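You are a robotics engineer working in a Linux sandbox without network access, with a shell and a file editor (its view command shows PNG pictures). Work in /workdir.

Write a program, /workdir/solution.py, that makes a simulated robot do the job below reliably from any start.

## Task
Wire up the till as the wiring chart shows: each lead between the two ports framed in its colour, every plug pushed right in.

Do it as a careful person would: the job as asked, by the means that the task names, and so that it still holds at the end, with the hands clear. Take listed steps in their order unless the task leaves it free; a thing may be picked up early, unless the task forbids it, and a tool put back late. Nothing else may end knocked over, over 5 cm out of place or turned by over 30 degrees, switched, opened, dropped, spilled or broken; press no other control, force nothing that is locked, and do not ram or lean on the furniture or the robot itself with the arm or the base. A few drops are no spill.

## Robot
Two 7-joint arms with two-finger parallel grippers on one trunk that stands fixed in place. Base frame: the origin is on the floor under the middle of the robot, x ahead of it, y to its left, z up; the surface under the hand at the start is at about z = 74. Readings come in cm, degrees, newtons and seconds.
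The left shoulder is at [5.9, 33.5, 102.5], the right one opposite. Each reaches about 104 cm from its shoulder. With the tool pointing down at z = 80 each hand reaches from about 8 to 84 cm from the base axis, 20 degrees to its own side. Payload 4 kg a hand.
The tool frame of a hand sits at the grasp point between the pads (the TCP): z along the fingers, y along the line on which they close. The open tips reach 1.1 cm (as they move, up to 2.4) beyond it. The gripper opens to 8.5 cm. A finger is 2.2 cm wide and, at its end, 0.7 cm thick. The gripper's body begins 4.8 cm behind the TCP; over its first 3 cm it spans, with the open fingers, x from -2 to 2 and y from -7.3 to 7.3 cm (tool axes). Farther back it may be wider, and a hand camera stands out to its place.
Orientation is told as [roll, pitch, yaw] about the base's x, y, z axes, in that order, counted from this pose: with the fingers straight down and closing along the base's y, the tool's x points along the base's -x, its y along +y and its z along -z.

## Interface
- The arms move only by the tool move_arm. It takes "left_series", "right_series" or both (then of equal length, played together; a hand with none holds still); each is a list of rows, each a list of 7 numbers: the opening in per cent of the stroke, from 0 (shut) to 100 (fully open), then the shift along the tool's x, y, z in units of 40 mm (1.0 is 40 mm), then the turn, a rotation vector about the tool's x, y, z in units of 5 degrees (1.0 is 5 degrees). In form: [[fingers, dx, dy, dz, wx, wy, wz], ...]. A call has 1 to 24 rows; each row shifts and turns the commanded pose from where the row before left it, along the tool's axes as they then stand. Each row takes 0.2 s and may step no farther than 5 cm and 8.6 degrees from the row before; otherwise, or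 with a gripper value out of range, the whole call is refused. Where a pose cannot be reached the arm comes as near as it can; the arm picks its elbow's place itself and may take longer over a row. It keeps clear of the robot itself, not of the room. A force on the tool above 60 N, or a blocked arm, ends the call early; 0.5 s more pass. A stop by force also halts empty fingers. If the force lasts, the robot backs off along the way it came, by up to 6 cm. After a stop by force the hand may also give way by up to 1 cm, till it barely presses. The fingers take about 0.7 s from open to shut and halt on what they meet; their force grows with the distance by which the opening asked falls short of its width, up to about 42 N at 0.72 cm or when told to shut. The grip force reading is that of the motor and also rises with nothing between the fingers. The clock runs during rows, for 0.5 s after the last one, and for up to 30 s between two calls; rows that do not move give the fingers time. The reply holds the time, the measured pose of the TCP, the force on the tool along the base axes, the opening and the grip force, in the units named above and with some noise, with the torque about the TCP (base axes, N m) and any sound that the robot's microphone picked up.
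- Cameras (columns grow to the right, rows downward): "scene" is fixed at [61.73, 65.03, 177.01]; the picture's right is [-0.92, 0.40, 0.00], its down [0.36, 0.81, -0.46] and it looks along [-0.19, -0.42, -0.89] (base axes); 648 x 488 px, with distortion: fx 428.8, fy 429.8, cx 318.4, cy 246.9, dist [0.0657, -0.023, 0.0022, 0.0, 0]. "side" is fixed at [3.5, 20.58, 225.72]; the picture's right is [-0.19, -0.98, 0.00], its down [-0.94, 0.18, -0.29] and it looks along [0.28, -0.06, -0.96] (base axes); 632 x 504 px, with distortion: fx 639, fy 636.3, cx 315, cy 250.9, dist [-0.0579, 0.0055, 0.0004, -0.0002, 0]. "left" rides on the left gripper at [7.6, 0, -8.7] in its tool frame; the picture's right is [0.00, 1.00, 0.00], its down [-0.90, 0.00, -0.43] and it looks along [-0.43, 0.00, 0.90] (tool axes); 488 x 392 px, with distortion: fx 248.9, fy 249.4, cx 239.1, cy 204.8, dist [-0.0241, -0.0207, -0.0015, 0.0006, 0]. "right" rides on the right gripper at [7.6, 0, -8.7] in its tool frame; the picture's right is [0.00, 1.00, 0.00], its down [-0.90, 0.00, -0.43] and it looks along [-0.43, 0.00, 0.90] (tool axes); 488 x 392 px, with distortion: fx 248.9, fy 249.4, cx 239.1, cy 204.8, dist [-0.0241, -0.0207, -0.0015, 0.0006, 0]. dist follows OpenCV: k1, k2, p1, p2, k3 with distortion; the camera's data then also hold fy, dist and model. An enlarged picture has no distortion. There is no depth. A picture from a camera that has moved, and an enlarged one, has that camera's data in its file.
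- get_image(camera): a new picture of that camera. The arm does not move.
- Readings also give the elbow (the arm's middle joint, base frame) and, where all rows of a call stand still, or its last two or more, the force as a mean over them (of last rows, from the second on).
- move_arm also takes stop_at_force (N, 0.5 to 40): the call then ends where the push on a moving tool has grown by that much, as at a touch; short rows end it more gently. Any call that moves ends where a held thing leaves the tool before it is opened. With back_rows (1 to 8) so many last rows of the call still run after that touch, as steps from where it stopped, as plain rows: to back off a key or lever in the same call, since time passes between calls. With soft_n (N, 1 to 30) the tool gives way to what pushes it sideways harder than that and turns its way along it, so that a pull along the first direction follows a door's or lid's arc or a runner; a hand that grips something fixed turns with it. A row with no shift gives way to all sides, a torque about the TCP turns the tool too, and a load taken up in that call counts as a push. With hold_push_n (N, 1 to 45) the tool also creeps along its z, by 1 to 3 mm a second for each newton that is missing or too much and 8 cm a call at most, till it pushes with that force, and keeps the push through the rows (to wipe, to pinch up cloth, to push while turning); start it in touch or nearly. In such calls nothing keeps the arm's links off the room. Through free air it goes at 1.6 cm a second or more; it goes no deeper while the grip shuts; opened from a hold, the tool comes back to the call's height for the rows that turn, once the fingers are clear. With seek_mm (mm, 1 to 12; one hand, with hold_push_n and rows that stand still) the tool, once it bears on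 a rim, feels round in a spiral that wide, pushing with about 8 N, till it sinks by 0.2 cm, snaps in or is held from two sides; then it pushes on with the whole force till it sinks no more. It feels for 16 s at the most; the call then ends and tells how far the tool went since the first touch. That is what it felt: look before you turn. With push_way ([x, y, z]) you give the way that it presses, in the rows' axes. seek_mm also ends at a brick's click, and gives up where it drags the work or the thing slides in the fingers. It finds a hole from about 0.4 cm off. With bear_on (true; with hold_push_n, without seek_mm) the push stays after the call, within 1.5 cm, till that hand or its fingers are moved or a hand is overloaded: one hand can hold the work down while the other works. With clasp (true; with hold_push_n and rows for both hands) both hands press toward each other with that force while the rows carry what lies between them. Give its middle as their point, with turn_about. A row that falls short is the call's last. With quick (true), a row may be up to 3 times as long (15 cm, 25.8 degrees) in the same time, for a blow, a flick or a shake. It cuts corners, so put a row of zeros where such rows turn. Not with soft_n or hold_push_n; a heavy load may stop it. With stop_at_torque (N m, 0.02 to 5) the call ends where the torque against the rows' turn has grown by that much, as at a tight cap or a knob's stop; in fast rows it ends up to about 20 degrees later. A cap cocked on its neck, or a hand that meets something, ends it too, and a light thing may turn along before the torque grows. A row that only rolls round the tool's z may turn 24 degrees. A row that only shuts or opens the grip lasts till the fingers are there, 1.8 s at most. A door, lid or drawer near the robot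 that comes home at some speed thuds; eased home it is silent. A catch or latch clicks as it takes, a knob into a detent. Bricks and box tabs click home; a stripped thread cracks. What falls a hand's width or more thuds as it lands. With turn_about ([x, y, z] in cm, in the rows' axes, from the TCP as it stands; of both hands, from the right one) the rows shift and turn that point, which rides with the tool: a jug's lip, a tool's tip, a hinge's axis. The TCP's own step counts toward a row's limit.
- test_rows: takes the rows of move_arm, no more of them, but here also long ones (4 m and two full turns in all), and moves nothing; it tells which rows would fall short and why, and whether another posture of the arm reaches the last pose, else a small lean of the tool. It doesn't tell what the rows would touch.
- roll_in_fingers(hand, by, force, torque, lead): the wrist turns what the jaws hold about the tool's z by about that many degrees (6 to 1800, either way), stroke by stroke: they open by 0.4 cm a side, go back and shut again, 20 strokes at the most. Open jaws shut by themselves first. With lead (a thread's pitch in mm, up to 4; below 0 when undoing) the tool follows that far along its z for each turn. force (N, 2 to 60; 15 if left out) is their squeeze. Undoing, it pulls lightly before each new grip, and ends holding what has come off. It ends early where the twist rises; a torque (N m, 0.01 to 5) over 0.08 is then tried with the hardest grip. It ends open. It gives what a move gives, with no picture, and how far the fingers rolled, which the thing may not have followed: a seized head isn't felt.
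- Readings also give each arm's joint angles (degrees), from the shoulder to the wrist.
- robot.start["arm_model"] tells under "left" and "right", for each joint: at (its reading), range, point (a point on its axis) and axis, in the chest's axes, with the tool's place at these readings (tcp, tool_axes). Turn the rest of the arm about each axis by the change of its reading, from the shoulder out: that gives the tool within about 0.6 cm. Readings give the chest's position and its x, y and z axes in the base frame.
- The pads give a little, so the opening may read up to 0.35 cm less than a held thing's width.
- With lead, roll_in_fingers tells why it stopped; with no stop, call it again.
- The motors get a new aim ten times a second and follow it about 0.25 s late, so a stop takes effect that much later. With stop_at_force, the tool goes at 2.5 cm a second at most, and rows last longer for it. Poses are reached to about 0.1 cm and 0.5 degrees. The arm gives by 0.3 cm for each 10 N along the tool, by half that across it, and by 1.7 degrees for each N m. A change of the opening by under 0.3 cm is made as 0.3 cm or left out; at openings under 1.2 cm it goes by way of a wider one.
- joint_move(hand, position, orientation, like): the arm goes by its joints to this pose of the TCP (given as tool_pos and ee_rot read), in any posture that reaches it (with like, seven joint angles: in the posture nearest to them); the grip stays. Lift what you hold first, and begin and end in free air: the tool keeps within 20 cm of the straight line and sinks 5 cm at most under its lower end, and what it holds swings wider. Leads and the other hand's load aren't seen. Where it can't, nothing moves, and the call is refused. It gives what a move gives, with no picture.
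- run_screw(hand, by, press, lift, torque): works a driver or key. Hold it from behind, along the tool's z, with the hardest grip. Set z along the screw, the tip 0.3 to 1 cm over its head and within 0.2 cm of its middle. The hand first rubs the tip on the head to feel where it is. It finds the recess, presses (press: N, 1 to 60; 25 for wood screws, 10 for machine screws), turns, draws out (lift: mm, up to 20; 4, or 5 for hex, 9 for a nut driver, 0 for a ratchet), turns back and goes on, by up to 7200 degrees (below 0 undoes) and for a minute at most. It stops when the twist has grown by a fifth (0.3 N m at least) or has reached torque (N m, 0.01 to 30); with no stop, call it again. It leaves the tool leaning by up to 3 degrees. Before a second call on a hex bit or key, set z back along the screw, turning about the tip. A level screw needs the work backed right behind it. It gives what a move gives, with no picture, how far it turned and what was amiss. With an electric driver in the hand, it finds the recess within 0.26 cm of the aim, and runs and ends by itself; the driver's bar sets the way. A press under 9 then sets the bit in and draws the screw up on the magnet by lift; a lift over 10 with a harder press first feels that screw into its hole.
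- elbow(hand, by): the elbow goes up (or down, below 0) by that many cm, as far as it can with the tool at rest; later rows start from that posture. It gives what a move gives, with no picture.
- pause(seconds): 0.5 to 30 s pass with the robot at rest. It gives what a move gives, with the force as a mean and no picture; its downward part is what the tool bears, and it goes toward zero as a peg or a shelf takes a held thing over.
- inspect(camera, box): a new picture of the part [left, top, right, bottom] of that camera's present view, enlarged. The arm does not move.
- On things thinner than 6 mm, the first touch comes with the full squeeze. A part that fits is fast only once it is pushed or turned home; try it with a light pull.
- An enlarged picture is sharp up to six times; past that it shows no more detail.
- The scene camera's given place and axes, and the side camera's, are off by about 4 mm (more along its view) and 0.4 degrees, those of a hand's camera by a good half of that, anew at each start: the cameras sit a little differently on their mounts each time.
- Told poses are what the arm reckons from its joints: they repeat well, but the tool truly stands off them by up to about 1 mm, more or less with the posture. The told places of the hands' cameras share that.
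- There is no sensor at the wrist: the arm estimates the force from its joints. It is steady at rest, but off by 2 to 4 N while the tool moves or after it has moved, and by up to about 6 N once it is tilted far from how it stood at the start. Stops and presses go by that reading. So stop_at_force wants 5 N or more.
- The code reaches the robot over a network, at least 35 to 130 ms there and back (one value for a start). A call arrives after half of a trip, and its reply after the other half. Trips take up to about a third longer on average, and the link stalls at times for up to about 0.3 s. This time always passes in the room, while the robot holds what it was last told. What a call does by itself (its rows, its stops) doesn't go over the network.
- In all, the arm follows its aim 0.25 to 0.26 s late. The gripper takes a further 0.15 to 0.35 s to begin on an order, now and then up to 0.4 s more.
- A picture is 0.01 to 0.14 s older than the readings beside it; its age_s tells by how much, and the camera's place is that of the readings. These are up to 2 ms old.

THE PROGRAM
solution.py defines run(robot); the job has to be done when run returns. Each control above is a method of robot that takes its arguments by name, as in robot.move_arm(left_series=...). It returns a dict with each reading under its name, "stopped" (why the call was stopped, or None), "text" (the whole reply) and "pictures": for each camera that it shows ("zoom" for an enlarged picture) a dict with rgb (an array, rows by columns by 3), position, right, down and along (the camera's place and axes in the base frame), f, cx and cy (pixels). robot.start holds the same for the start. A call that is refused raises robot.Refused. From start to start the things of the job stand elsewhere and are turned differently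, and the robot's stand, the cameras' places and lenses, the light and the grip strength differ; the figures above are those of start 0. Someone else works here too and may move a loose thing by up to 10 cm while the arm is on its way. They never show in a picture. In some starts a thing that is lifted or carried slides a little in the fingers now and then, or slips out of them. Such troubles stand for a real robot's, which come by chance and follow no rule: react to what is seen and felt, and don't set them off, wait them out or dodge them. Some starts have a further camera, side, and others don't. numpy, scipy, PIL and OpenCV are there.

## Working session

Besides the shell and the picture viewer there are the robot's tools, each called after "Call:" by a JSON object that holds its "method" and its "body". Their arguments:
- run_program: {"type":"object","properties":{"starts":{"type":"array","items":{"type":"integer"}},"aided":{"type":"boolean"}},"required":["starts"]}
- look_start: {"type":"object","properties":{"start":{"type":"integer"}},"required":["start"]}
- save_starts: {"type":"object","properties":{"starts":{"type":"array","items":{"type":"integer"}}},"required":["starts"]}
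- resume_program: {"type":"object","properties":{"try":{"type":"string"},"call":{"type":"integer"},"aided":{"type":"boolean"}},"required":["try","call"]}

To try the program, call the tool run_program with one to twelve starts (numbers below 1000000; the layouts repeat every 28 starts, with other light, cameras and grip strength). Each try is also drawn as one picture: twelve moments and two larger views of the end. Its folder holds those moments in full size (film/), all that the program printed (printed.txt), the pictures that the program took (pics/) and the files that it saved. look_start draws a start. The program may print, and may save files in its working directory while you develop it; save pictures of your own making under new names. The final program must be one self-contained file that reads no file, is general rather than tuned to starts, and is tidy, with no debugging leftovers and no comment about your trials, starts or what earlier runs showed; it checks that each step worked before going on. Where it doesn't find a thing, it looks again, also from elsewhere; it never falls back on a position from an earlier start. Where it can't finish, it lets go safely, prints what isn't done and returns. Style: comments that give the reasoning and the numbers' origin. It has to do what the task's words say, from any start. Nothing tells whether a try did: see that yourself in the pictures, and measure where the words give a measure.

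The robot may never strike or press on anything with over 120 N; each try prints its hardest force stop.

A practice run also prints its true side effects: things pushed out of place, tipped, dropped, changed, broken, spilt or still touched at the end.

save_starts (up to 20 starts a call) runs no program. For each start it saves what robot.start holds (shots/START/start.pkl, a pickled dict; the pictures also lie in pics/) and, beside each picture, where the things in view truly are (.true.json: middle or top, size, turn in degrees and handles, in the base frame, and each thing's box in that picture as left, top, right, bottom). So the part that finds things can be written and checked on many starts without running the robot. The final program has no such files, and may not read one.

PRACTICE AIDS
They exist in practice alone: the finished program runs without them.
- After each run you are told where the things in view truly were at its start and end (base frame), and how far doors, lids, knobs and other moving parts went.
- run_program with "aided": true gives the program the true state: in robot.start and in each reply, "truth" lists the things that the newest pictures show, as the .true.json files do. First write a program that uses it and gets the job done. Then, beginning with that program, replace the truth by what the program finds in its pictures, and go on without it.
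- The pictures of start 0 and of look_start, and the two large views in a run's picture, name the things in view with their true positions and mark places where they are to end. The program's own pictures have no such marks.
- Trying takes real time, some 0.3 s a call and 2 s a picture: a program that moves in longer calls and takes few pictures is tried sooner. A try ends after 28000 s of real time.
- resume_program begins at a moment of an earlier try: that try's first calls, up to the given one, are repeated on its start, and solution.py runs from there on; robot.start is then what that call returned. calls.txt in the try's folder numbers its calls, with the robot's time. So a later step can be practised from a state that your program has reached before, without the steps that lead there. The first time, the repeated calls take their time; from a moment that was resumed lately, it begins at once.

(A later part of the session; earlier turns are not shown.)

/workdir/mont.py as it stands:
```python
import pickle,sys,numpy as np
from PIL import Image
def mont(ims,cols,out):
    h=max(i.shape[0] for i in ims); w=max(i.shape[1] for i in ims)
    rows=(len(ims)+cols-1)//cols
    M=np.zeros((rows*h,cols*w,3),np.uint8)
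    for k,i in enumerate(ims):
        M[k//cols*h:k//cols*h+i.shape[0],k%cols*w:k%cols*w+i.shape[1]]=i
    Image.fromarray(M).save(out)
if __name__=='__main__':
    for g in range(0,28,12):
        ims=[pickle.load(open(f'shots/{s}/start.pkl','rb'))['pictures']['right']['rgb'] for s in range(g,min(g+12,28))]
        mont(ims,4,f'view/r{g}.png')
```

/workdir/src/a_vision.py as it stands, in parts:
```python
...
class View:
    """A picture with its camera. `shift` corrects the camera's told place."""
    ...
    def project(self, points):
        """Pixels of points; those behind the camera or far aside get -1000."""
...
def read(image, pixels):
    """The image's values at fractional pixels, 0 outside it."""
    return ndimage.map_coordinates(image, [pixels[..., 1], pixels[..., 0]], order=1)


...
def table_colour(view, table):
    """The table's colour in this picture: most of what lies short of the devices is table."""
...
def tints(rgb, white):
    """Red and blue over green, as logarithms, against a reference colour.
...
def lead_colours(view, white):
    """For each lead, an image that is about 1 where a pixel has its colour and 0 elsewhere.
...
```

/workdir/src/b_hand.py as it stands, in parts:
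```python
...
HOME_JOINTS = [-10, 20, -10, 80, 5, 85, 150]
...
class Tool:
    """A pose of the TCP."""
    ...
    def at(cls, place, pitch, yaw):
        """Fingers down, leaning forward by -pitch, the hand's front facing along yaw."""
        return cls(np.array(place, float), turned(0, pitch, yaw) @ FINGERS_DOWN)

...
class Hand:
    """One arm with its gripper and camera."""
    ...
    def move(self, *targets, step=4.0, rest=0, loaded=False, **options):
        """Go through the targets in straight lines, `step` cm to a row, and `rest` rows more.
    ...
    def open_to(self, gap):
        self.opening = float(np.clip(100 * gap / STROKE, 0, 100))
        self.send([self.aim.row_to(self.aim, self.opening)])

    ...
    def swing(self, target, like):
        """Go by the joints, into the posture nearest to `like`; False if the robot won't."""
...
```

View /workdir/view/a.png

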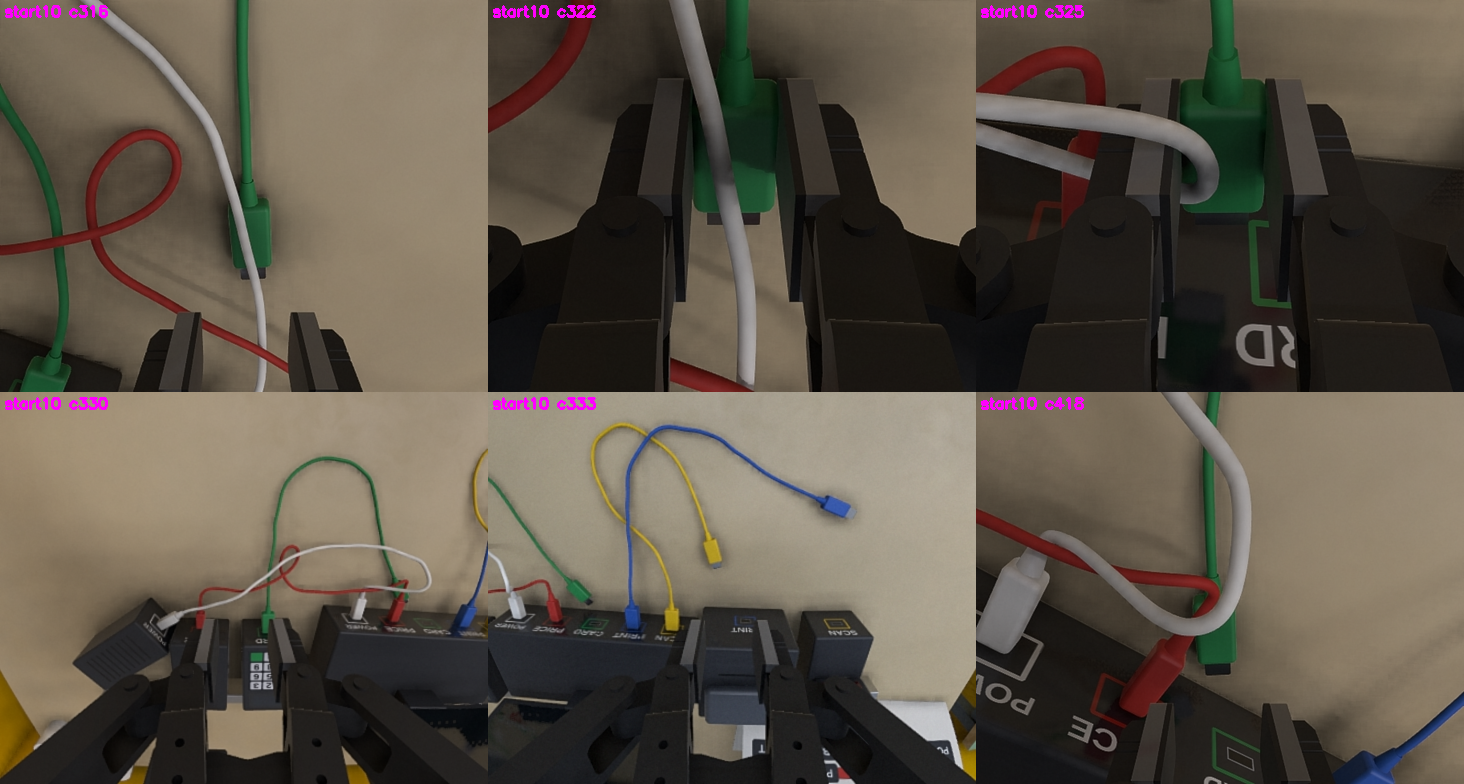

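```bash
cd /workdir; for f in runs/01[12]_start*/log.txt; do awk -v f=$f '/ grasp /{g=$0} / held /&&!/~/{s=$0; gsub(/[\[\]]/," ",s); split(s,a," "); if (a[4]>0.24||a[4]<0||a[8]>1||a[8]<-14) {print f; print "   " g; print "   " $0; getline; print "   " $0; getline; getline; print "   " substr($0,1,150)}}' $f; done; grep -c "left the tool" runs/01[12]_start*/log.txt
```

```text
runs/011_start0/log.txt
   [195] grasp green gap 1.79 [ 0.4  0.  -1.1] [ 0.3  0.  -1. ] [-0.17  0.06 -0.01  0.03  0.07  0.16] 0.56  #39
   [199] TROUBLE the right arm stopped: stopped in row 5 (right hand): the held thing left the tool; the commanded pose is now the measured one 
   [205] survey w(50,-26,6|1.1|0.02) g(51,-9,12|1.1|0.00) y(45,10,0|1.1|0.00) y(44,20,6|1.1|0.00) b(45,29,30|1.1|0.00) b(40,38,30|1.1|0.00) 
   [210] close yellow [44.75 10.49 74.62  0.    0.    3.51] 0.82 clutter 0.00 2.30  #40
runs/011_start0/log.txt
   [217] grasp yellow gap 1.79 [-0.7  1.2 -0.2] [-0.6  0.9 -0.3] [-0.01  0.01  0.02 -0.03  0.07  0.05] 0.42  #41
   [219] held 1.79 [ 0.01  0.02  0.   -0.    1.96  0.09] 0.62  #42
   [219] gap port [-0.22 -0.03  0.    0.    0.    0.14] 1.00 zfree -0.063  #43
   [227]    ~ move_arm None ['heard: snap'] 
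runs/011_start0/log.txt
   [246] grasp blue gap 1.66 [-1.2 -0.1  0.6] [-1.3 -0.2  0.8] [-0.09 -0.1   0.04 -0.04  0.06  0.02] 0.36  #47
   [248] held 1.66 [  0.24   0.     0.    -0.   -14.73   0.03] 0.70  #48
   [248] gap port [-0.19 -0.1   0.    0.    0.    0.17] 0.79 zfree -0.004  #49
   [260]    ~ move_arm None ['heard: snap'] 
runs/011_start0/log.txt
   [317] grasp blue gap 1.73 [-1.4  1.   0.3] [-1.2  0.8  0.5] [ 0.09 -0.11  0.01  0.01  0.1  -0.08] 0.56  #59
   [319] held 1.73 [  0.29   0.05   0.     0.   -14.56   0.09] 0.80  #60
   [319] gap port [-0.24  0.05  0.    0.    0.   -0.02] 0.79 zfree -0.032  #61
   [330]    ~ move_arm None ['heard: snap'] 
runs/011_start0/log.txt
   [384] grasp green gap 1.79 [ 0.3 -1.7  0.6] [ 0.3 -0.7 -0.4] [-0.14  0.06 -0.03 -0.01  0.03  0.16] 0.58  #71
   [386] held 1.79 [  0.17  -0.07   0.     0.   -14.63   0.01] 0.61  #72
   [386] gap port [-0.3   0.03  0.    0.    0.   -0.09] 0.95 zfree -0.225  #73
   [395]    ~ move_arm None ['heard: snap'] 
runs/012_start1/log.txt
   [216] grasp yellow gap 1.80 [-0.3 -0.6  0.3] [-1.2 -0.6  0.5] [-0.07 -0.   -0.    0.01 -0.08  0.1 ] 0.72  #47
   [220] TROUBLE the left arm stopped: stopped in row 5 (left hand): the held thing left the tool; the commanded pose is now the measured one 
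   [226] survey g(44,-15,-48|1.2|0.00) r(47,-10,72|1.1|0.00) y(48,3,48|1.1|0.00) y(43,13,42|1.0|0.00) b(46,29,66|1.1|0.00) 
   [233] close red [ 46.85 -10.36  74.55   0.     0.    76.52] 0.97 clutter 0.01 1.70  #48
runs/012_start1/log.txt
   [357] grasp yellow gap 1.80 [-2.5  0.3  1. ] [-2.8  0.4  1.2] [-0.05  0.01  0.02  0.03 -0.12  0.13] 0.66  #65
   [359] held 1.80 [-0.02  0.01  0.   -0.    1.03  0.19] 0.84  #66
   [359] gap port [ 0.39 -0.48  0.    0.    0.   -0.01] 0.29 zfree -0.784  #67
   [368] survey y(54,2,12|1.1|0.00) g(40,7,78|1.1|0.16) b(46,29,66|1.1|0.00) 
runs/012_start1/log.txt
   [427] grasp green gap 1.80 [ 3.5  0.4 -0.2] [ 3.  -0.1 -0.1] [ 0.05  0.03 -0.02  0.   -0.01  0.01] 0.61  #77
   [429] held 1.80 [-0.08 -0.01 -0.   -0.    8.34 -0.1 ] 0.53  #78
   [429] gap port [ 0.57 -0.02  0.    0.    0.    2.24] 0.68 zfree 0.018  #79
   [451]    ~ move_arm stopped in row 2 (right hand): the arm was blocked; the commanded pose is now the measured one [] 
runs/012_start10/log.txt
   [87] grasp yellow gap 1.81 [0.6 1.4 0.2] [0.6 1.3 0.6] [ 0.02  0.01  0.    0.01 -0.02  0.02] 0.78  #23
   [89] held 1.81 [-0.04  0.01  0.    0.    1.75  0.04] 0.80  #24
   [89] gap port [ 0.14 -0.26  0.    0.    0.   -0.37] 1.00 zfree 0.059  #25
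   [104]    ~ move_arm None ['heard: snap'] 
runs/012_start10/log.txt
   [322] grasp green gap 1.81 [-0.9 -0.3  1.7] [-0.2  0.4  1.6] [-0.01 -0.03  0.    0.    0.03 -0.1 ] 0.44  #59
   [324] held 1.81 [ 0.01 -0.    0.   -0.    2.02 -0.03] 0.52  #60
   [324] gap port [ 0.6  -0.07  0.    0.    0.    0.07] 0.18 zfree -0.001  #61
   [333] survey g(63,-9,30|1.1|0.00) y(57,10,12|1.1|0.00) b(50,27,72|1.1|0.00) 
runs/012_start10/log.txt
   [385] grasp yellow gap 1.81 [-0.1  2.3  1.9] [-0.2  2.3  2. ] [ 0.03  0.04  0.02 -0.06 -0.01  0.06] 0.67  #69
   [387] held 1.81 [-0.03 -0.01  0.    0.    1.93  0.07] 0.68  #70
   [387] gap port [ 0.22  0.04  0.    0.    0.   -0.06] 1.00 zfree 0.027  #71
   [401]    ~ move_arm None ['heard: snap'] 
runs/012_start12/log.txt
   [163] grasp yellow gap 1.80 [-1.   0.3  0.2] [ 0.9  0.9 -0.3] [0.04 0.07 0.04 0.05 0.01 0.08] 0.70  #35
   [165] held 1.80 [-0.03 -0.01  0.    0.    1.82  0.05] 0.72  #36
   [165] gap port [ 0.03 -0.08  0.    0.    0.   -0.18] 1.00 zfree 0.038  #37
   [175]    ~ move_arm None ['heard: snap'] 
runs/012_start12/log.txt
   [233] grasp blue gap 1.67 [0.2 0.8 0.3] [0.3 0.8 0.4] [-0.04  0.04  0.05  0.06  0.02  0.04] 0.48  #47
   [235] held 1.67 [-0.    0.03  0.   -0.    2.89  0.03] 0.64  #48
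   [235] gap port [ 0.11 -0.17  0.    0.    0.   -0.02] 0.25 zfree -0.648  #49
   [244] survey w(53,-16,48|1.1|0.00) g(51,-12,-156|0.9|0.12) g(58,-11,0|1.2|0.53) b(62,5,-24|1.2|0.00) b(59,28,6|1.1|0.00) 
runs/012_start12/log.txt
   [313] grasp green gap 1.80 [ 0.3  0.1 -1.1] [ 0.2  0.3 -0.9] [-0.16  0.06 -0.03 -0.02 -0.01 -0.03] 0.63  #61
   [317] TROUBLE the right arm stopped: stopped in row 4 (right hand): the held thing left the tool; the commanded pose is now the measured one 
   [323] survey g(51,-13,-156|1.0|0.19) g(57,-12,-6|1.2|0.46) w(63,-10,48|1.1|0.00) b(62,5,-24|1.2|0.00) 
   [328] close blue [ 62.29   5.46  74.68   0.     0.   -20.65] 0.85 clutter 0.00 2.30  #62
runs/012_start12/log.txt
   [408] grasp green gap 1.80 [4.2 2.3 8. ] [3.3 5.4 8.6] [ 0.49  0.16  0.05 -0.05 -0.28 -0.1 ] 0.49  #74
   [411] held 1.80 [-0.12  0.03  0.   -0.   -8.95 -0.02] 0.43  #75
   [411] gap port [-0.02  0.06  0.    0.    0.    0.03] 0.86 zfree 0.022  #76
   [419] push 0.00 -0.89/6 -0.85/11 -0.84/16  [-16.4  -0.4   5.5] 1.80 
runs/012_start12/log.txt
   [408] grasp green gap 1.80 [4.2 2.3 8. ] [3.3 5.4 8.6] [ 0.49  0.16  0.05 -0.05 -0.28 -0.1 ] 0.49  #74
   [421] held 1.80 [ 0.33  0.03  0.   -0.   -7.21  0.02] 0.48  #77
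   [421] gap port [ 0.1   0.    0.    0.    0.   -0.01] 1.00 zfree 0.010  #78
   [427] push 0.10 -0.96/6 -0.95/13 -0.95/17  [-17.2  -0.8   5.7] 1.80 
runs/012_start12/log.txt
   [408] grasp green gap 1.80 [4.2 2.3 8. ] [3.3 5.4 8.6] [ 0.49  0.16  0.05 -0.05 -0.28 -0.1 ] 0.49  #74
   [429] held 1.80 [ 0.33  0.03 -0.    0.   -6.85  0.08] 0.52  #79
   [429] gap port [-0.04  0.01  0.    0.    0.    0.1 ] 1.00 zfree -0.021  #80
   [436] push -0.10 -0.93/5 -0.94/13 -0.93/18  [-18.2  -2.6   7.1] 1.80 
runs/012_start12/log.txt
   [408] grasp green gap 1.80 [4.2 2.3 8. ] [3.3 5.4 8.6] [ 0.49  0.16  0.05 -0.05 -0.28 -0.1 ] 0.49  #74
   [438] held 1.80 [ 0.34  0.03  0.   -0.   -7.24  0.03] 0.49  #81
   [438] gap port [0.01 0.01 0.   0.   0.   0.13] 1.00 zfree -0.007  #82
   [444] push 0.20 -0.88/5 -0.88/12 -0.88/17  [-17.1  -3.4   6.3] 1.80 
runs/012_start12/log.txt
   [408] grasp green gap 1.80 [4.2 2.3 8. ] [3.3 5.4 8.6] [ 0.49  0.16  0.05 -0.05 -0.28 -0.1 ] 0.49  #74
   [446] held 1.80 [ 0.33  0.03  0.   -0.   -7.27  0.05] 0.49  #83
   [446] gap port [ 0.02 -0.03  0.    0.    0.   -0.08] 1.00 zfree 0.001  #84
   [452] push -0.20 -0.96/6 -0.96/13 -0.95/17  [-16.9  -2.8   4.9] 1.80 
runs/012_start14/log.txt
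   [291] grasp yellow gap 1.80 [1.1 0.5 0.4] [ 1.1  0.1 -0.1] [ 0.02  0.05  0.03  0.04 -0.09  0.15] 0.62  #60
   [434] TROUBLE the right arm stopped: stopped in row 3 (right hand): the held thing left the tool; the commanded pose is now the measured one 
   [440] survey g(62,-5,48|1.1|0.43) b(63,-4,-72|1.1|0.39) r(61,-2,66|1.2|0.31) 
   [447] close red [60.61 -2.03 74.59  0.    0.   66.27] 0.93 clutter 0.51 1.70  #71
runs/012_start17/log.txt
   [265] grasp green gap 1.80 [-0.4  0.1  1. ] [-0.3  0.   0.8] [-0.02 -0.    0.01 -0.04 -0.09  0.01] 0.49  #52
   [306] TROUBLE the left arm stopped: stopped in row 3 (left hand): the held thing left the tool; the commanded pose is now the measured one 
   [314] survey w(45,-17,66|0.9|0.40) y(44,-9,-168|1.1|0.61) y(49,-7,-30|1.0|0.25) 
   [319] close white [ 44.97 -17.51  74.62   0.     0.    64.53] 0.83 clutter 0.59 1.70  #58
runs/012_start17/log.txt
   [366] grasp yellow gap 1.80 [ 1.4 -0.3 -0.4] [ 0.5  0.5 -1.1] [ 0.5  -0.23  0.02 -0.02  0.04 -0.15] 0.35  #65
   [369] held 1.80 [0.63 0.06 0.   0.   2.   0.2 ] 0.73  #66
   [369] gap port [-0.    0.13  0.    0.    0.   -0.05] 0.79 zfree 0.053  #67
   [393]    ~ move_arm stopped in row 2 (left hand): the arm was blocked; the commanded pose is now the measured one [] 
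runs/012_start17/log.txt
   [434] grasp yellow gap 1.80 [0.7 0.1 4.5] [0.5 0.  3.2] [-0.03  0.02 -0.03 -0.07  0.05 -0.18] 0.59  #69
   [440] the right arm stopped: stopped in row 4 (right hand): the held thing left the tool; the commanded pose is now the measured one 
   [445] survey y(59,7,0|1.1|0.18) y(57,38,-162|0.9|0.00) 
   [457]    ~ move_arm stopped in row 5 (left hand): the force on the tool passed its limit at 60 N (the readings are from after the stop); the commanded
runs/012_start22/log.txt
   [51] grasp yellow gap 1.79 [ 0.1 -0.4  0.2] [ 0.3 -0.3  0.3] [-0.03  0.08 -0.01  0.02  0.05  0.19] 0.65  #17
   [53] held 1.79 [-0.01 -0.    0.    0.    0.91  0.15] 0.66  #18
   [53] gap port [ 0.14  0.    0.    0.    0.   -0.22] 1.00 zfree 0.048  #19
   [69]    ~ move_arm None ['heard: snap'] 
runs/012_start22/log.txt
   [271] grasp blue gap 1.68 [ 0.2 -1.2  0.6] [ 0.2 -1.   1.2] [-0.18  0.03 -0.01  0.03  0.06  0.03] 0.48  #53
   [273] held 1.68 [ 0.71  0.03  0.    0.   -2.03  0.06] 0.43  #54
   [273] gap port [-0.04 -0.06  0.    0.    0.   -0.08] 1.00 zfree 0.021  #55
   [298]    ~ move_arm None ['heard: snap'] 
runs/012_start22/log.txt
   [432] grasp red gap 1.20 [-2.4 -1.5  5.2] [-0.5 -1.1  5. ] [ 0.05  0.17 -0.01 -0.02 -0.04 -0.04] 0.64  #74
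   [434] held 1.24 [-0.02  0.02 -0.   -0.   -0.86  0.16] 0.74  #75
   [434] gap port [0.18 0.04 0.   0.   0.   0.24] 1.00 zfree -0.090  #76
   [444]    ~ move_arm None ['heard: snap'] 
runs/012_start4/log.txt
   [219] grasp yellow gap 1.80 [-2.   0.8 -2.1] [-1.8  0.8 -1.9] [ 0.03  0.01  0.02  0.06 -0.08 -0.11] 0.82  #40
   [221] held 1.80 [ 0.01 -0.    0.   -0.    3.21 -0.19] 0.89  #41
   [221] gap port [ 0.39 -0.1   0.    0.    0.   -0.5 ] 1.00 zfree 0.135  #42
   [230]    ~ move_arm None ['heard: snap'] 
runs/012_start4/log.txt
   [286] grasp red gap 1.20 [0.4 0.5 1. ] [0.4 0.2 0.9] [-0.03 -0.    0.   -0.04 -0.03  0.3 ] 0.76  #52
   [288] held 1.20 [ 0.69 -0.01  0.    0.   -4.81  0.  ] 0.69  #53
   [288] gap port [ 0.1  -0.01  0.    0.    0.    0.07] 0.96 zfree 0.044  #54
   [301]    ~ move_arm None ['heard: snap'] 
runs/012_start4/log.txt
   [362] grasp green gap 1.80 [-0.3  1.3  0.8] [-0.4  1.3  0.9] [ 0.06  0.05 -0.01 -0.06  0.01  0.2 ] 0.58  #64
   [375] held 1.80 [ 0.74 -0.02 -0.   -0.   -6.68 -0.03] 0.68  #67
   [375] gap port [0.09 0.01 0.   0.   0.   0.02] 1.00 zfree -0.016  #68
   [386]    ~ move_arm None ['heard: snap'] 
runs/012_start5/log.txt
   [123] grasp yellow gap 1.80 [0.1 1.5 0.7] [1.  1.4 0.2] [0.07 0.03 0.03 0.03 0.04 0.14] 0.65  #28
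   [125] held 1.80 [-0.02 -0.01 -0.   -0.    1.44  0.03] 0.73  #29
   [125] gap port [0.01 0.06 0.   0.   0.   0.13] 1.00 zfree 0.010  #30
   [137]    ~ move_arm None ['heard: snap'] 
runs/011_start0/log.txt:2
runs/011_start15/log.txt:0
runs/012_start1/log.txt:2
runs/012_start10/log.txt:0
runs/012_start12/log.txt:2
runs/012_start14/log.txt:2
runs/012_start17/log.txt:4
runs/012_start22/log.txt:0
runs/012_start4/log.txt:0
runs/012_start5/log.txt:0
```

```bash
cd /workdir; cp -r src src_v1; cat lib0.py | head -40; cat > t1.py <<'E'
import pickle,sys,json,glob,numpy as np,cv2,time
exec(open('src/a_vision.py').read())
from mont import mont
ims=[]
for s in map(int,sys.argv[1:]):
    d=pickle.load(open(f'shots/{s}/start.pkl','rb'))
    v=View(d['pictures']['right']); w=table_colour(v,74)
    m=lead_colours(v,w)
    ims.append(v.rgb[:230].astype(np.uint8))
    o=np.zeros(v.rgb.shape)
    for c,col in dict(white=(255,255,255),red=(255,0,0),green=(0,255,0),blue=(0,80,255),yellow=(255,255,0)).items(): o=np.maximum(o,m[c][...,None]*col)
    ims.append(o[:230].astype(np.uint8))
mont(ims,4,'view/a.png')
E
python t1.py 0 2 4 5 11 12 13 14 17 21 24 25
```

```text
import numpy as np, pickle, cv2
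from scipy.spatial.transform import Rotation as Rot
R0=np.diag([-1.,1,-1])
def rpy(r,p,y): return Rot.from_euler('xyz',[r,p,y],degrees=True).as_matrix()@R0
class Bot:
    def __init__(s,robot):
        s.r=robot; s.last=robot.start; s.grip={'left':100,'right':100}; s.n=0
    def pose(s,h): return np.array(s.last[h+'_tool_pos']),rpy(*s.last[h+'_ee_rot'])
    def rows(s,h,p,R,grip,step=4.5,turn=8):
        p0,Ra=s.pose(h); w=Rot.from_matrix(Ra.T@R).as_rotvec()
        n=max(1,int(np.ceil(max(np.linalg.norm(p-p0)/step,np.degrees(np.linalg.norm(w))/turn))))
        out=[]
        for i in range(n):
            Ri=Ra@Rot.from_rotvec(w*i/n).as_matrix()
            out.append([grip,*(Ri.T@(p-p0)/n/4),*(np.degrees(w)/n/5)])
        return [[float(v) for v in r] for r in out]
    def go(s,h,p,R,grip=None,step=4.5,turn=8,**kw):
        if grip is not None: s.grip[h]=grip
        rows=s.rows(h,np.array(p,float),R,s.grip[h],step,turn)
        for i in range(0,len(rows),24):
            s.last=s.r.move_arm(**{h+'_series':rows[i:i+24]},**kw)
            if s.last['stopped']: break
        s.say(h,'go')
        return s.last
    def say(s,h,tag):
        L=s.last
        print(tag,h,'t',L['time'],L[h+'_tool_pos'],L[h+'_ee_rot'],'F',L[h+'_force'],'T',L[h+'_wrist_torque'],'gap',L[h+'_finger_gap'],L[h+'_grasp_force'],'stop',L['stopped'])
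    def pic(s,h,name,box=None):
        r=s.r.get_image(camera=h) if box is None else s.r.inspect(camera=h,box=box)
        pickle.dump(r,open(name+'.pkl','wb'))
        return r
def proj(c,P):
    d=np.array(P)-c['position']; z=d@c['along']
    return c['cx']+c['f']*(d@c['right'])/z, c['cy']+c['f']*(d@c['down'])/z
def zoom(b,h,P,name,k=6):
    p,R=b.pose(h)
    c=dict(position=p+R@[7.6,0,-8.7],right=R@[0,1,0],down=R@[-.902,0,-.431],along=R@[-.431,0,.902],f=248.9,cx=239.1,cy=204.8)
    u,v=proj(c,P); w,hh=244/k,196/k
    u=min(max(u,w),488-w); v=min(max(v,hh),392-hh)
    return b.pic(h,name,[int(u-w),int(v-hh),int(u+w),int(v+hh)])
```

View /workdir/view/a.png

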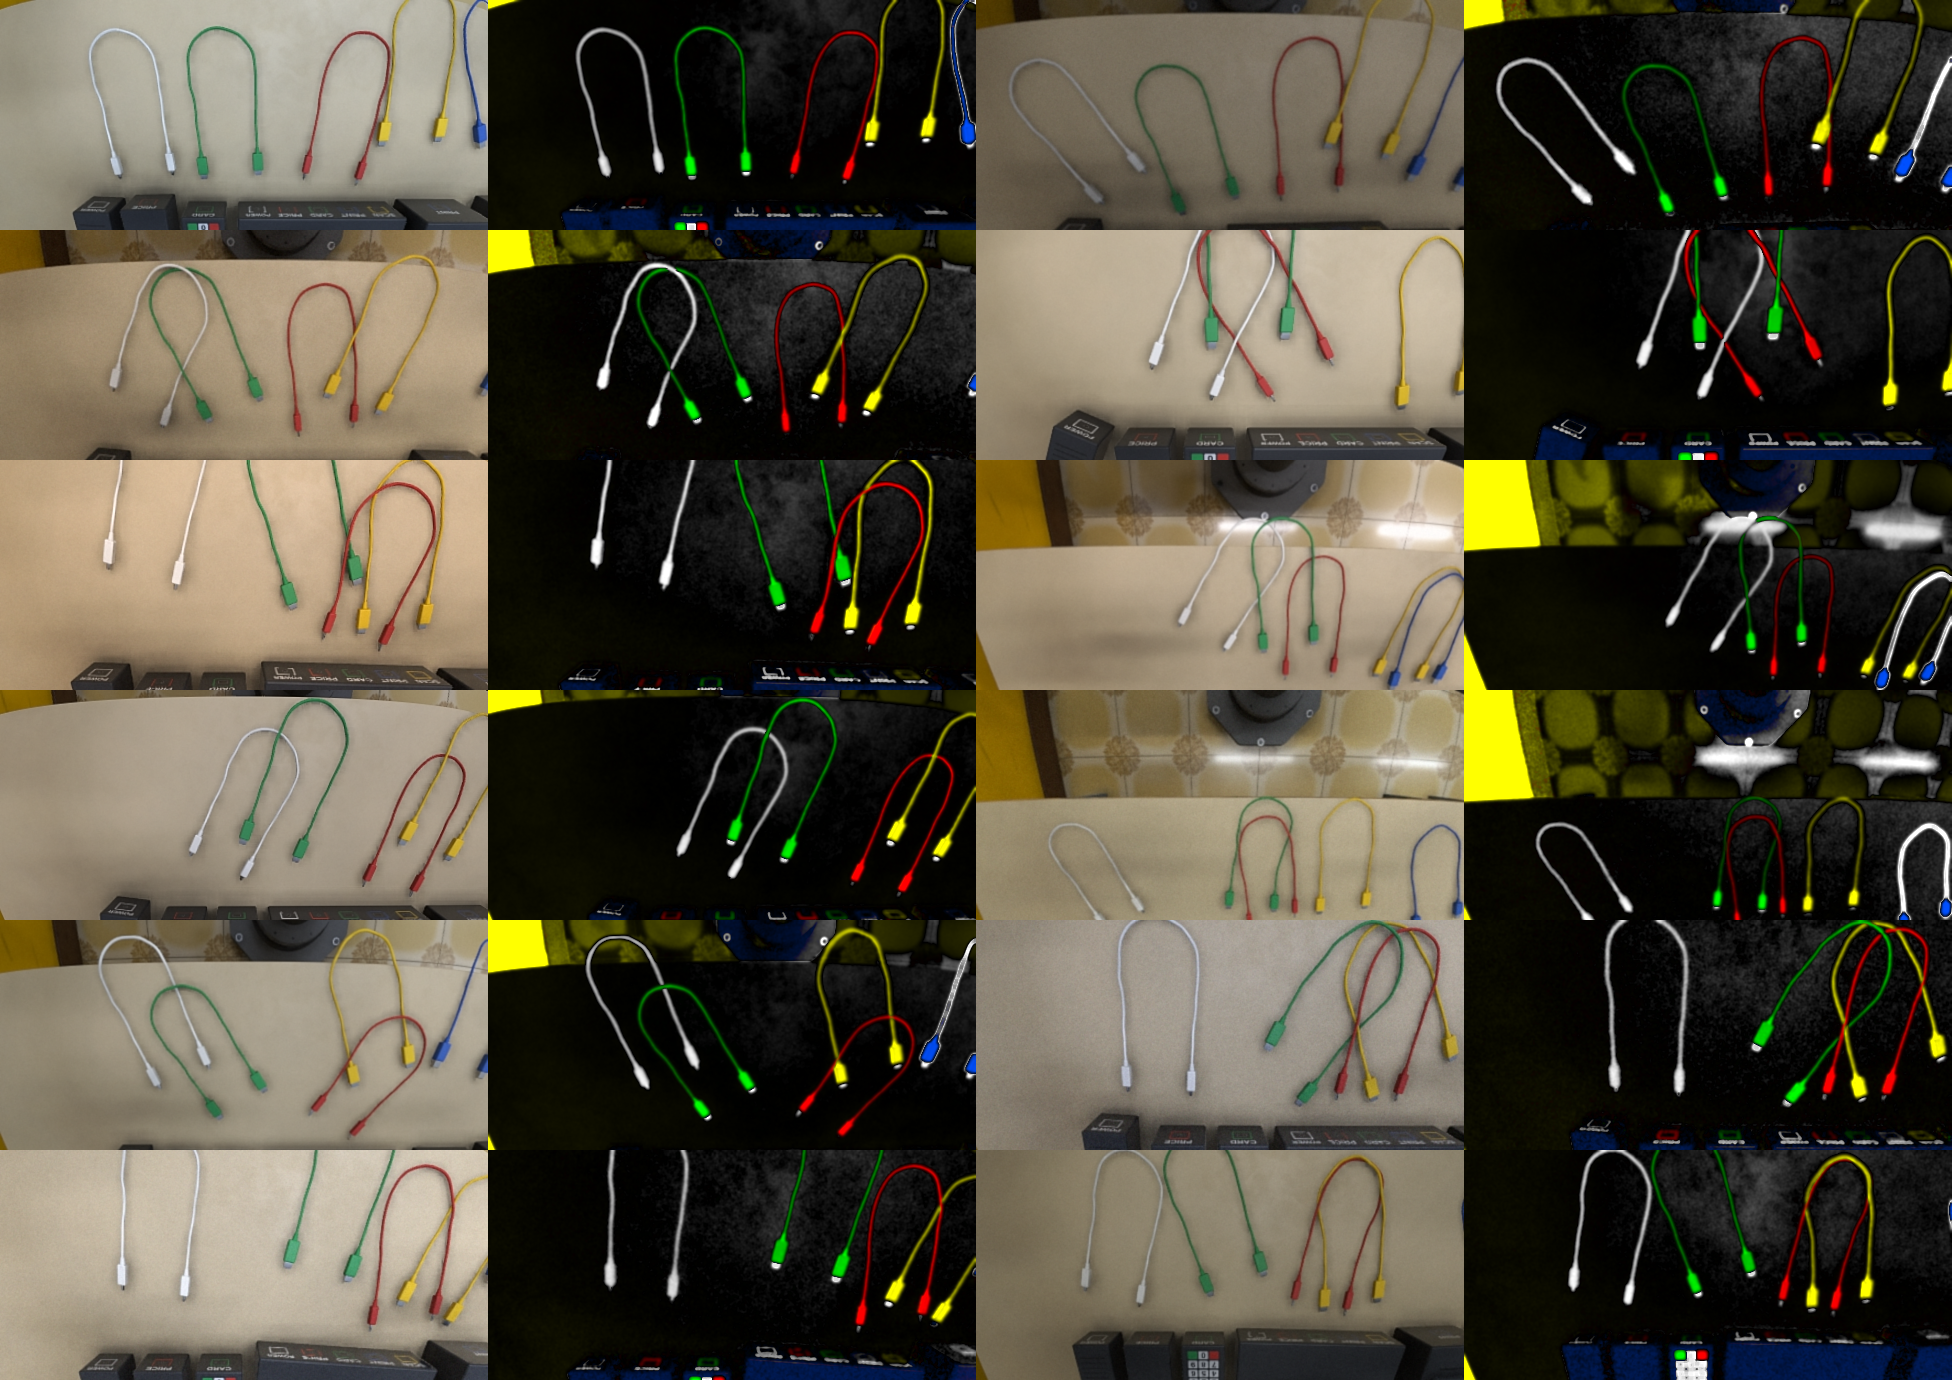

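```bash
cd /workdir; python - <<'E'
import json,glob
S={}
for f in glob.glob('shots/*/pics/*.true.json'):
    for t in json.load(open(f))['things']:
        if 'plug' not in t['name'] and 'lead' not in t['name']: S.setdefault(t['name'],t)
for t in S.values(): print({k:v for k,v in t.items() if k!='box'})
E
cat > solution.py <<'E'
import numpy as np, pickle
E
cat src/a_vision.py src/b_hand.py > solution.py; cat >> solution.py <<'E'

import pickle
def run(robot):
    R, L = Hand(robot, 'right'), Hand(robot, 'left')
    R.swing(Tool.at([45,-24,106],0,0), HOME_JOINTS); L.swing(Tool.at([45,24,106],0,0), HOME_JOINTS)
    R.open_to(2.6)
    for k,yaw in enumerate((90, 0)):
        R.move(Tool.at([42,-14,100],0,yaw), rest=1)
        L.move(Tool.at([42,22,112],-60,-90), rest=1)
        r=robot.get_image(camera='left'); pickle.dump((r, R.tool.place, R.tool.axes), open('g%d.pkl'%k,'wb'))
        print(r['text'][:600])
E
```

```text
{'name': 'card terminal', 'centre': [67.4, -15.5, 77.6], 'size': [7.6, 13.0, 7.2], 'yaw': -90.0, 'tilt': 0, 'foot_top_z': [74.0, 81.2]}
{'name': 'receipt printer', 'centre': [65.8, 29.0, 79.9], 'size': [12.5, 13.0, 11.8], 'yaw': -91.0, 'tilt': 0, 'foot_top_z': [74.0, 85.8]}
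{'name': 'price display', 'centre': [70.2, -31.5, 84.4], 'size': [8.8, 13.0, 20.8], 'yaw': -93.0, 'tilt': 0, 'foot_top_z': [74.0, 94.8]}
```

Call:
{"method": "run_program", "body": {"starts": [0]}}

```text
start 0: the program ran to its end; ended at 17 s after 9 calls; force stops 0; side effects: none; picture: runs/013_start0/film.png
truly, at the start (base frame, cm): yellow lead middle [30.1, 14.5, 74.3]; yellow plug middle [43.2, 10.6, 74.5], turned -87.0 degrees; yellow plug middle [42.3, 20.5, 74.5], turned -85.0 degrees; blue lead middle [29.5, 27.2, 74.3]; blue plug middle [43.2, 28.5, 74.7], turned -63.0 degrees; blue plug middle [38.7, 37.4, 74.7], turned -63.0 degrees; green lead middle [36.4, -16.9, 74.3]; green plug middle [48.6, -11.0, 74.5], turned -86.0 degrees; green plug middle [49.3, -20.9, 74.5], turned -86.0 degrees; red lead middle [37.0, 4.2, 74.3]; red plug middle [50.4, 7.9, 74.6], turned -96.0 degrees; red plug middle [49.3, -2.1, 74.6], turned -96.0 degrees; white lead middle [36.3, -32.5, 74.3]; white plug middle [48.6, -26.7, 74.6], turned -86.0 degrees; white plug middle [49.3, -36.6, 74.6], turned -86.0 degrees; card terminal middle [63.0, -20.5, 77.6], turned -90.0 degrees
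truly, at the end (base frame, cm): yellow lead middle [30.1, 14.5, 74.3]; yellow plug middle [43.2, 10.6, 74.5], turned -87.0 degrees; yellow plug middle [42.3, 20.5, 74.5], turned -85.0 degrees; blue lead middle [29.5, 27.2, 74.3]; blue plug middle [43.2, 28.5, 74.7], turned -63.0 degrees; blue plug middle [38.7, 37.4, 74.7], turned -63.0 degrees; green lead middle [36.4, -16.9, 74.3]; green plug middle [48.6, -11.0, 74.5], turned -86.0 degrees; green plug middle [49.3, -20.9, 74.5], turned -86.0 degrees; red lead middle [37.0, 4.2, 74.3]; red plug middle [50.4, 7.9, 74.6], turned -96.0 degrees; red plug middle [49.3, -2.1, 74.6], turned -96.0 degrees; white lead middle [36.3, -32.5, 74.3]; white plug middle [48.6, -26.7, 74.6], turned -86.0 degrees; white plug middle [49.3, -36.6, 74.6], turned -86.0 degrees; card terminal middle [63.0, -20.5, 77.6], turned -90.0 degrees
taken
taken
```

```bash
cd /workdir; cat > t2.py <<'E'
import pickle,numpy as np,cv2
exec(open('src/a_vision.py').read())
from mont import mont
ims=[]
for k in (0,1):
    r,p,A=pickle.load(open(f'runs/013_start0/g{k}.pkl','rb'))
    v=View(r['pictures']['left'])
    # plane through the tool axis, facing the camera: tool y (k=1 -> x)
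    u,z=np.meshgrid(np.arange(-13,13,0.04),np.arange(-24,4,0.04))
    ax=A[:,1] if k==0 else A[:,0]
    P=p+u[...,None]*ax+z[...,None]*A[:,2]
    px=v.project(P); im=np.stack([read(v.rgb[...,c],px) for c in range(3)],-1)
    im=(255*(im/255)**0.6).astype(np.uint8).copy()
    for g in range(-12,13,2): cv2.line(im,(int((g+13)/.04),0),(int((g+13)/.04),700),(255,0,0) if g==0 else (0,120,0),1); cv2.putText(im,str(g),(int((g+13)/.04),12),0,.4,(255,0,255),1)
    for g in range(-24,4,2): cv2.line(im,(0,int((g+24)/.04)),(650,int((g+24)/.04)),(255,0,0) if g==0 else (0,120,0),1); cv2.putText(im,str(g),(0,int((g+24)/.04)),0,.4,(255,0,255),1)
    ims.append(im)
mont(ims,2,'view/a.png')
E
python t2.py
```

```text
(no output)
```

View /workdir/view/a.png

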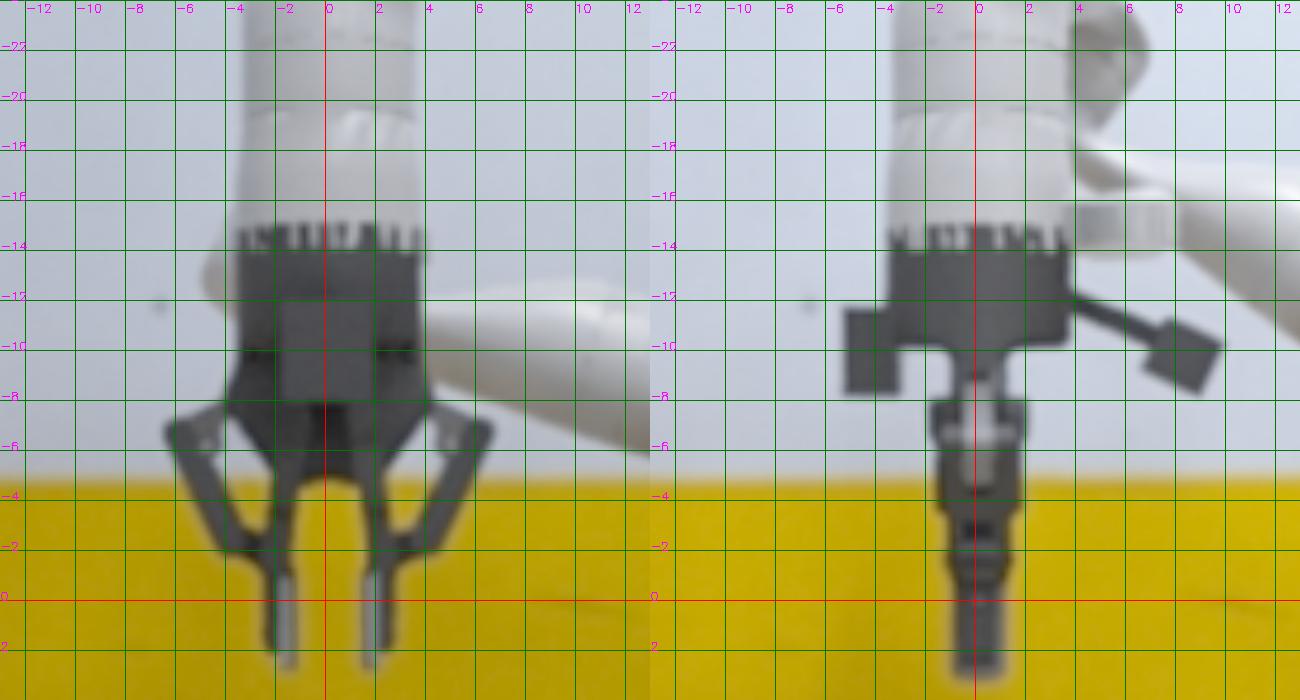

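```bash
cd /workdir; python - <<'E'
import pickle
d=pickle.load(open('shots/0/start.pkl','rb'))
print(d['arm_model']['left']['range'], d['arm_model']['right']['range'])
E
grep -h "gauge\|table" runs/012_start*/log.txt | cut -c1-120; grep -h "zfree" runs/012_start{4,10}/log.txt | awk '{print $(NF-3), $(NF-1)}' | tr '\n' ';'; cat kin.py | head -50
```

```text
[[-175.0, 175.0], [-126.0, 126.0], [-175.0, 175.0], [2.0, 145.0], [-175.0, 175.0], [-117.0, 117.0], [-175.0, 175.0]] [[-175.0, 175.0], [-126.0, 126.0], [-175.0, 175.0], [2.0, 145.0], [-175.0, 175.0], [-117.0, 117.0], [-175.0, 175.0]]
[27] table [74.03760715137653, 73.92805465426116] face 54.85 -11.70 
[31] gauge right [ 54.75 -21.46  77.95   0.     0.    -0.26] 1.00  #14
[37] gauge left [54.97  0.55 77.84  0.    0.   -0.77] 1.00  #15
[27] table [74.11708080347427, 74.05028792071657] face 65.57 -11.03 
[31] gauge right [ 66.31 -20.64  78.09   0.     0.     2.85] 1.00  #14
[37] gauge left [65.32  1.38 77.87  0.    0.    2.47] 1.00  #15
[29] table [74.03444451066835, 74.08019731473404] face 65.43 -2.38 
[33] gauge right [ 66.38 -20.52  77.97   0.     0.    -0.09] 1.00  #14
[37] gauge left [65.31 11.26 77.98  0.    0.   -0.46] 1.00  #15
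[35] table [74.09282897664369, 74.09988341763712] face 70.38 -7.60 
[39] gauge right [ 71.17 -25.57  77.99   0.     0.    -0.25] 1.00  #17
[43] gauge left [68.76  6.2  77.94  0.    0.    4.17] 1.00  #18
[26] table [74.10085519132764, 74.04404443497708] face 61.33 -2.03 
[30] gauge right [ 61.35 -20.49  77.97   0.     0.    -0.15] 1.00  #13
[34] gauge left [61.43 11.04 78.01  0.    0.   -0.01] 1.00  #14
[27] table [74.01222915596593, 73.92766703734384] face 66.22 -11.96 
[31] gauge right [ 65.7  -29.8   77.88   0.     0.    -2.33] 1.00  #14
[35] gauge left [66.23  1.37 77.89  0.    0.   -0.17] 1.00  #15
[26] table [74.0811823307439, 74.02328337699701] face 61.02 -1.36 
[30] gauge right [ 61.24 -11.01  77.96   0.     0.     0.41] 1.00  #13
[36] gauge left [61.28 10.99 77.83  0.    0.   -0.28] 1.00  #14
[26] table [74.07331542638164, 74.0527333510006] face 61.38 2.93 
[30] gauge right [ 61.34 -15.54  78.03   0.     0.     0.01] 1.00  #13
[34] gauge left [61.42 15.92 77.92  0.    0.    0.62] 1.00  #14
1.00 0.031;1.00 0.023;1.00 0.072;1.00 0.113;1.00 0.135;1.00 0.003;0.96 0.044;0.96 -0.007;1.00 0.005;1.00 -0.016;1.00 0.101;1.00 -0.051;1.00 0.059;1.00 0.024;1.00 0.016;1.00 -0.024;0.98 0.045;1.00 0.028;0.18 -0.001;0.80 0.059;1.00 0.027;import pickle,numpy as np
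from scipy.spatial.transform import Rotation as Rot
from lib0 import rpy
d=pickle.load(open('shots/0/start.pkl','rb'))
def fk(h,q):
    m=d['arm_model'][h]; R=np.eye(3); t=np.array(d['chest position'],float); pts=[];axs=[]
    for p,a,dq in zip(m['point'],m['axis'],np.array(q)-m['at']):
        p=np.array(p); a=np.array(a); pts.append(R@p+t); axs.append(R@a)
        Q=Rot.from_rotvec(a*np.radians(dq)).as_matrix(); t=t+R@(p-Q@p); R=R@Q
    return R@m['tcp']+t, R@np.array(m['tool_axes']).T, np.array(pts), np.array(axs)
if __name__=='__main__':
    p,R,pts,ax=fk('right',[27.8, 43.6, -12.7, 106.0, 44.7, 25.4, 103.8]); print(p,R.round(2)); print(pts.round(1))
    p,R,pts,ax=fk('right',[0]*7); print(p,R.round(2)); print(pts.round(1),ax.round(2))
    p,R,pts,ax=fk('left',[0]*7); print(p,R.round(2)); print(pts.round(1),ax.round(2))
```

```bash
cd /workdir; cat > lp.py <<'E'
import json,glob,numpy as np,cv2
def load(f):
    j=json.load(open(f[:-4]+'.json')); j['rgb']=cv2.imread(f)[...,::-1].copy(); return j
E
cat runs/012_start10/pics/016_right.json 2>/dev/null | head -c 600; ls runs/012_start10/pics | head -14 | tr '\n' ' '; python - <<'E'
import glob,numpy as np
from lp import load
exec(open('src/a_vision.py').read())
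for s in (10,17,14):
  for h in ('right','left'):
    out=[]
    fs=sorted(glob.glob(f'runs/012_start{s}/pics/*_{h}.png'))
    w=None
    for f in fs[:7]:
        v=View(load(f)); t=table_colour(v,74)
        if w is None: w=t
        r,b=tints(t,w); out.append('%3d %.2f %.2f'%(t[1],r,b))
    print(s,h,' | '.join(out))
E
```

```text
000_left.json 000_left.png 000_right.json 000_right.png 000_scene.json 000_scene.png 000_side.json 000_side.png 008_zoom.json 008_zoom.png 012_zoom.json 012_zoom.png 015_right.json 015_right.png 10 right 135 0.00 0.00 | 126 -0.01 -0.00 | 141 -0.01 -0.00 | 131 -0.00 0.00 | 139 -0.00 -0.00 | 121 -0.01 -0.00 | 143 -0.01 0.00
10 left 151 0.00 0.00 | 151 0.00 -0.01 | 144 -0.00 -0.01 | 151 0.00 -0.01 | 150 0.00 -0.01 | 156 -0.00 -0.01 | 141 -0.00 -0.01
17 right 154 0.00 0.00 | 151 0.00 -0.01 | 162 -0.00 -0.01 | 148 0.00 -0.00 | 154 0.00 -0.01 | 152 0.00 -0.01 | 145 -0.00 -0.01
17 left 175 0.00 0.00 | 163 0.00 -0.00 | 159 -0.00 -0.00 | 166 -0.00 0.00 | 172 -0.00 -0.00 | 175 -0.00 0.00 | 167 -0.01 0.00
14 right 150 0.00 0.00 | 139 -0.00 0.00 | 145 0.00 -0.01 | 168 -0.00 0.00 | 157 -0.00 0.01 | 145 0.00 0.01 | 155 0.00 0.01
14 left 166 0.00 0.00 | 163 -0.00 -0.02 | 161 -0.00 -0.01 | 176 -0.00 -0.01 | 165 -0.00 -0.01 | 165 -0.00 -0.01 | 188 -0.00 -0.01
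```

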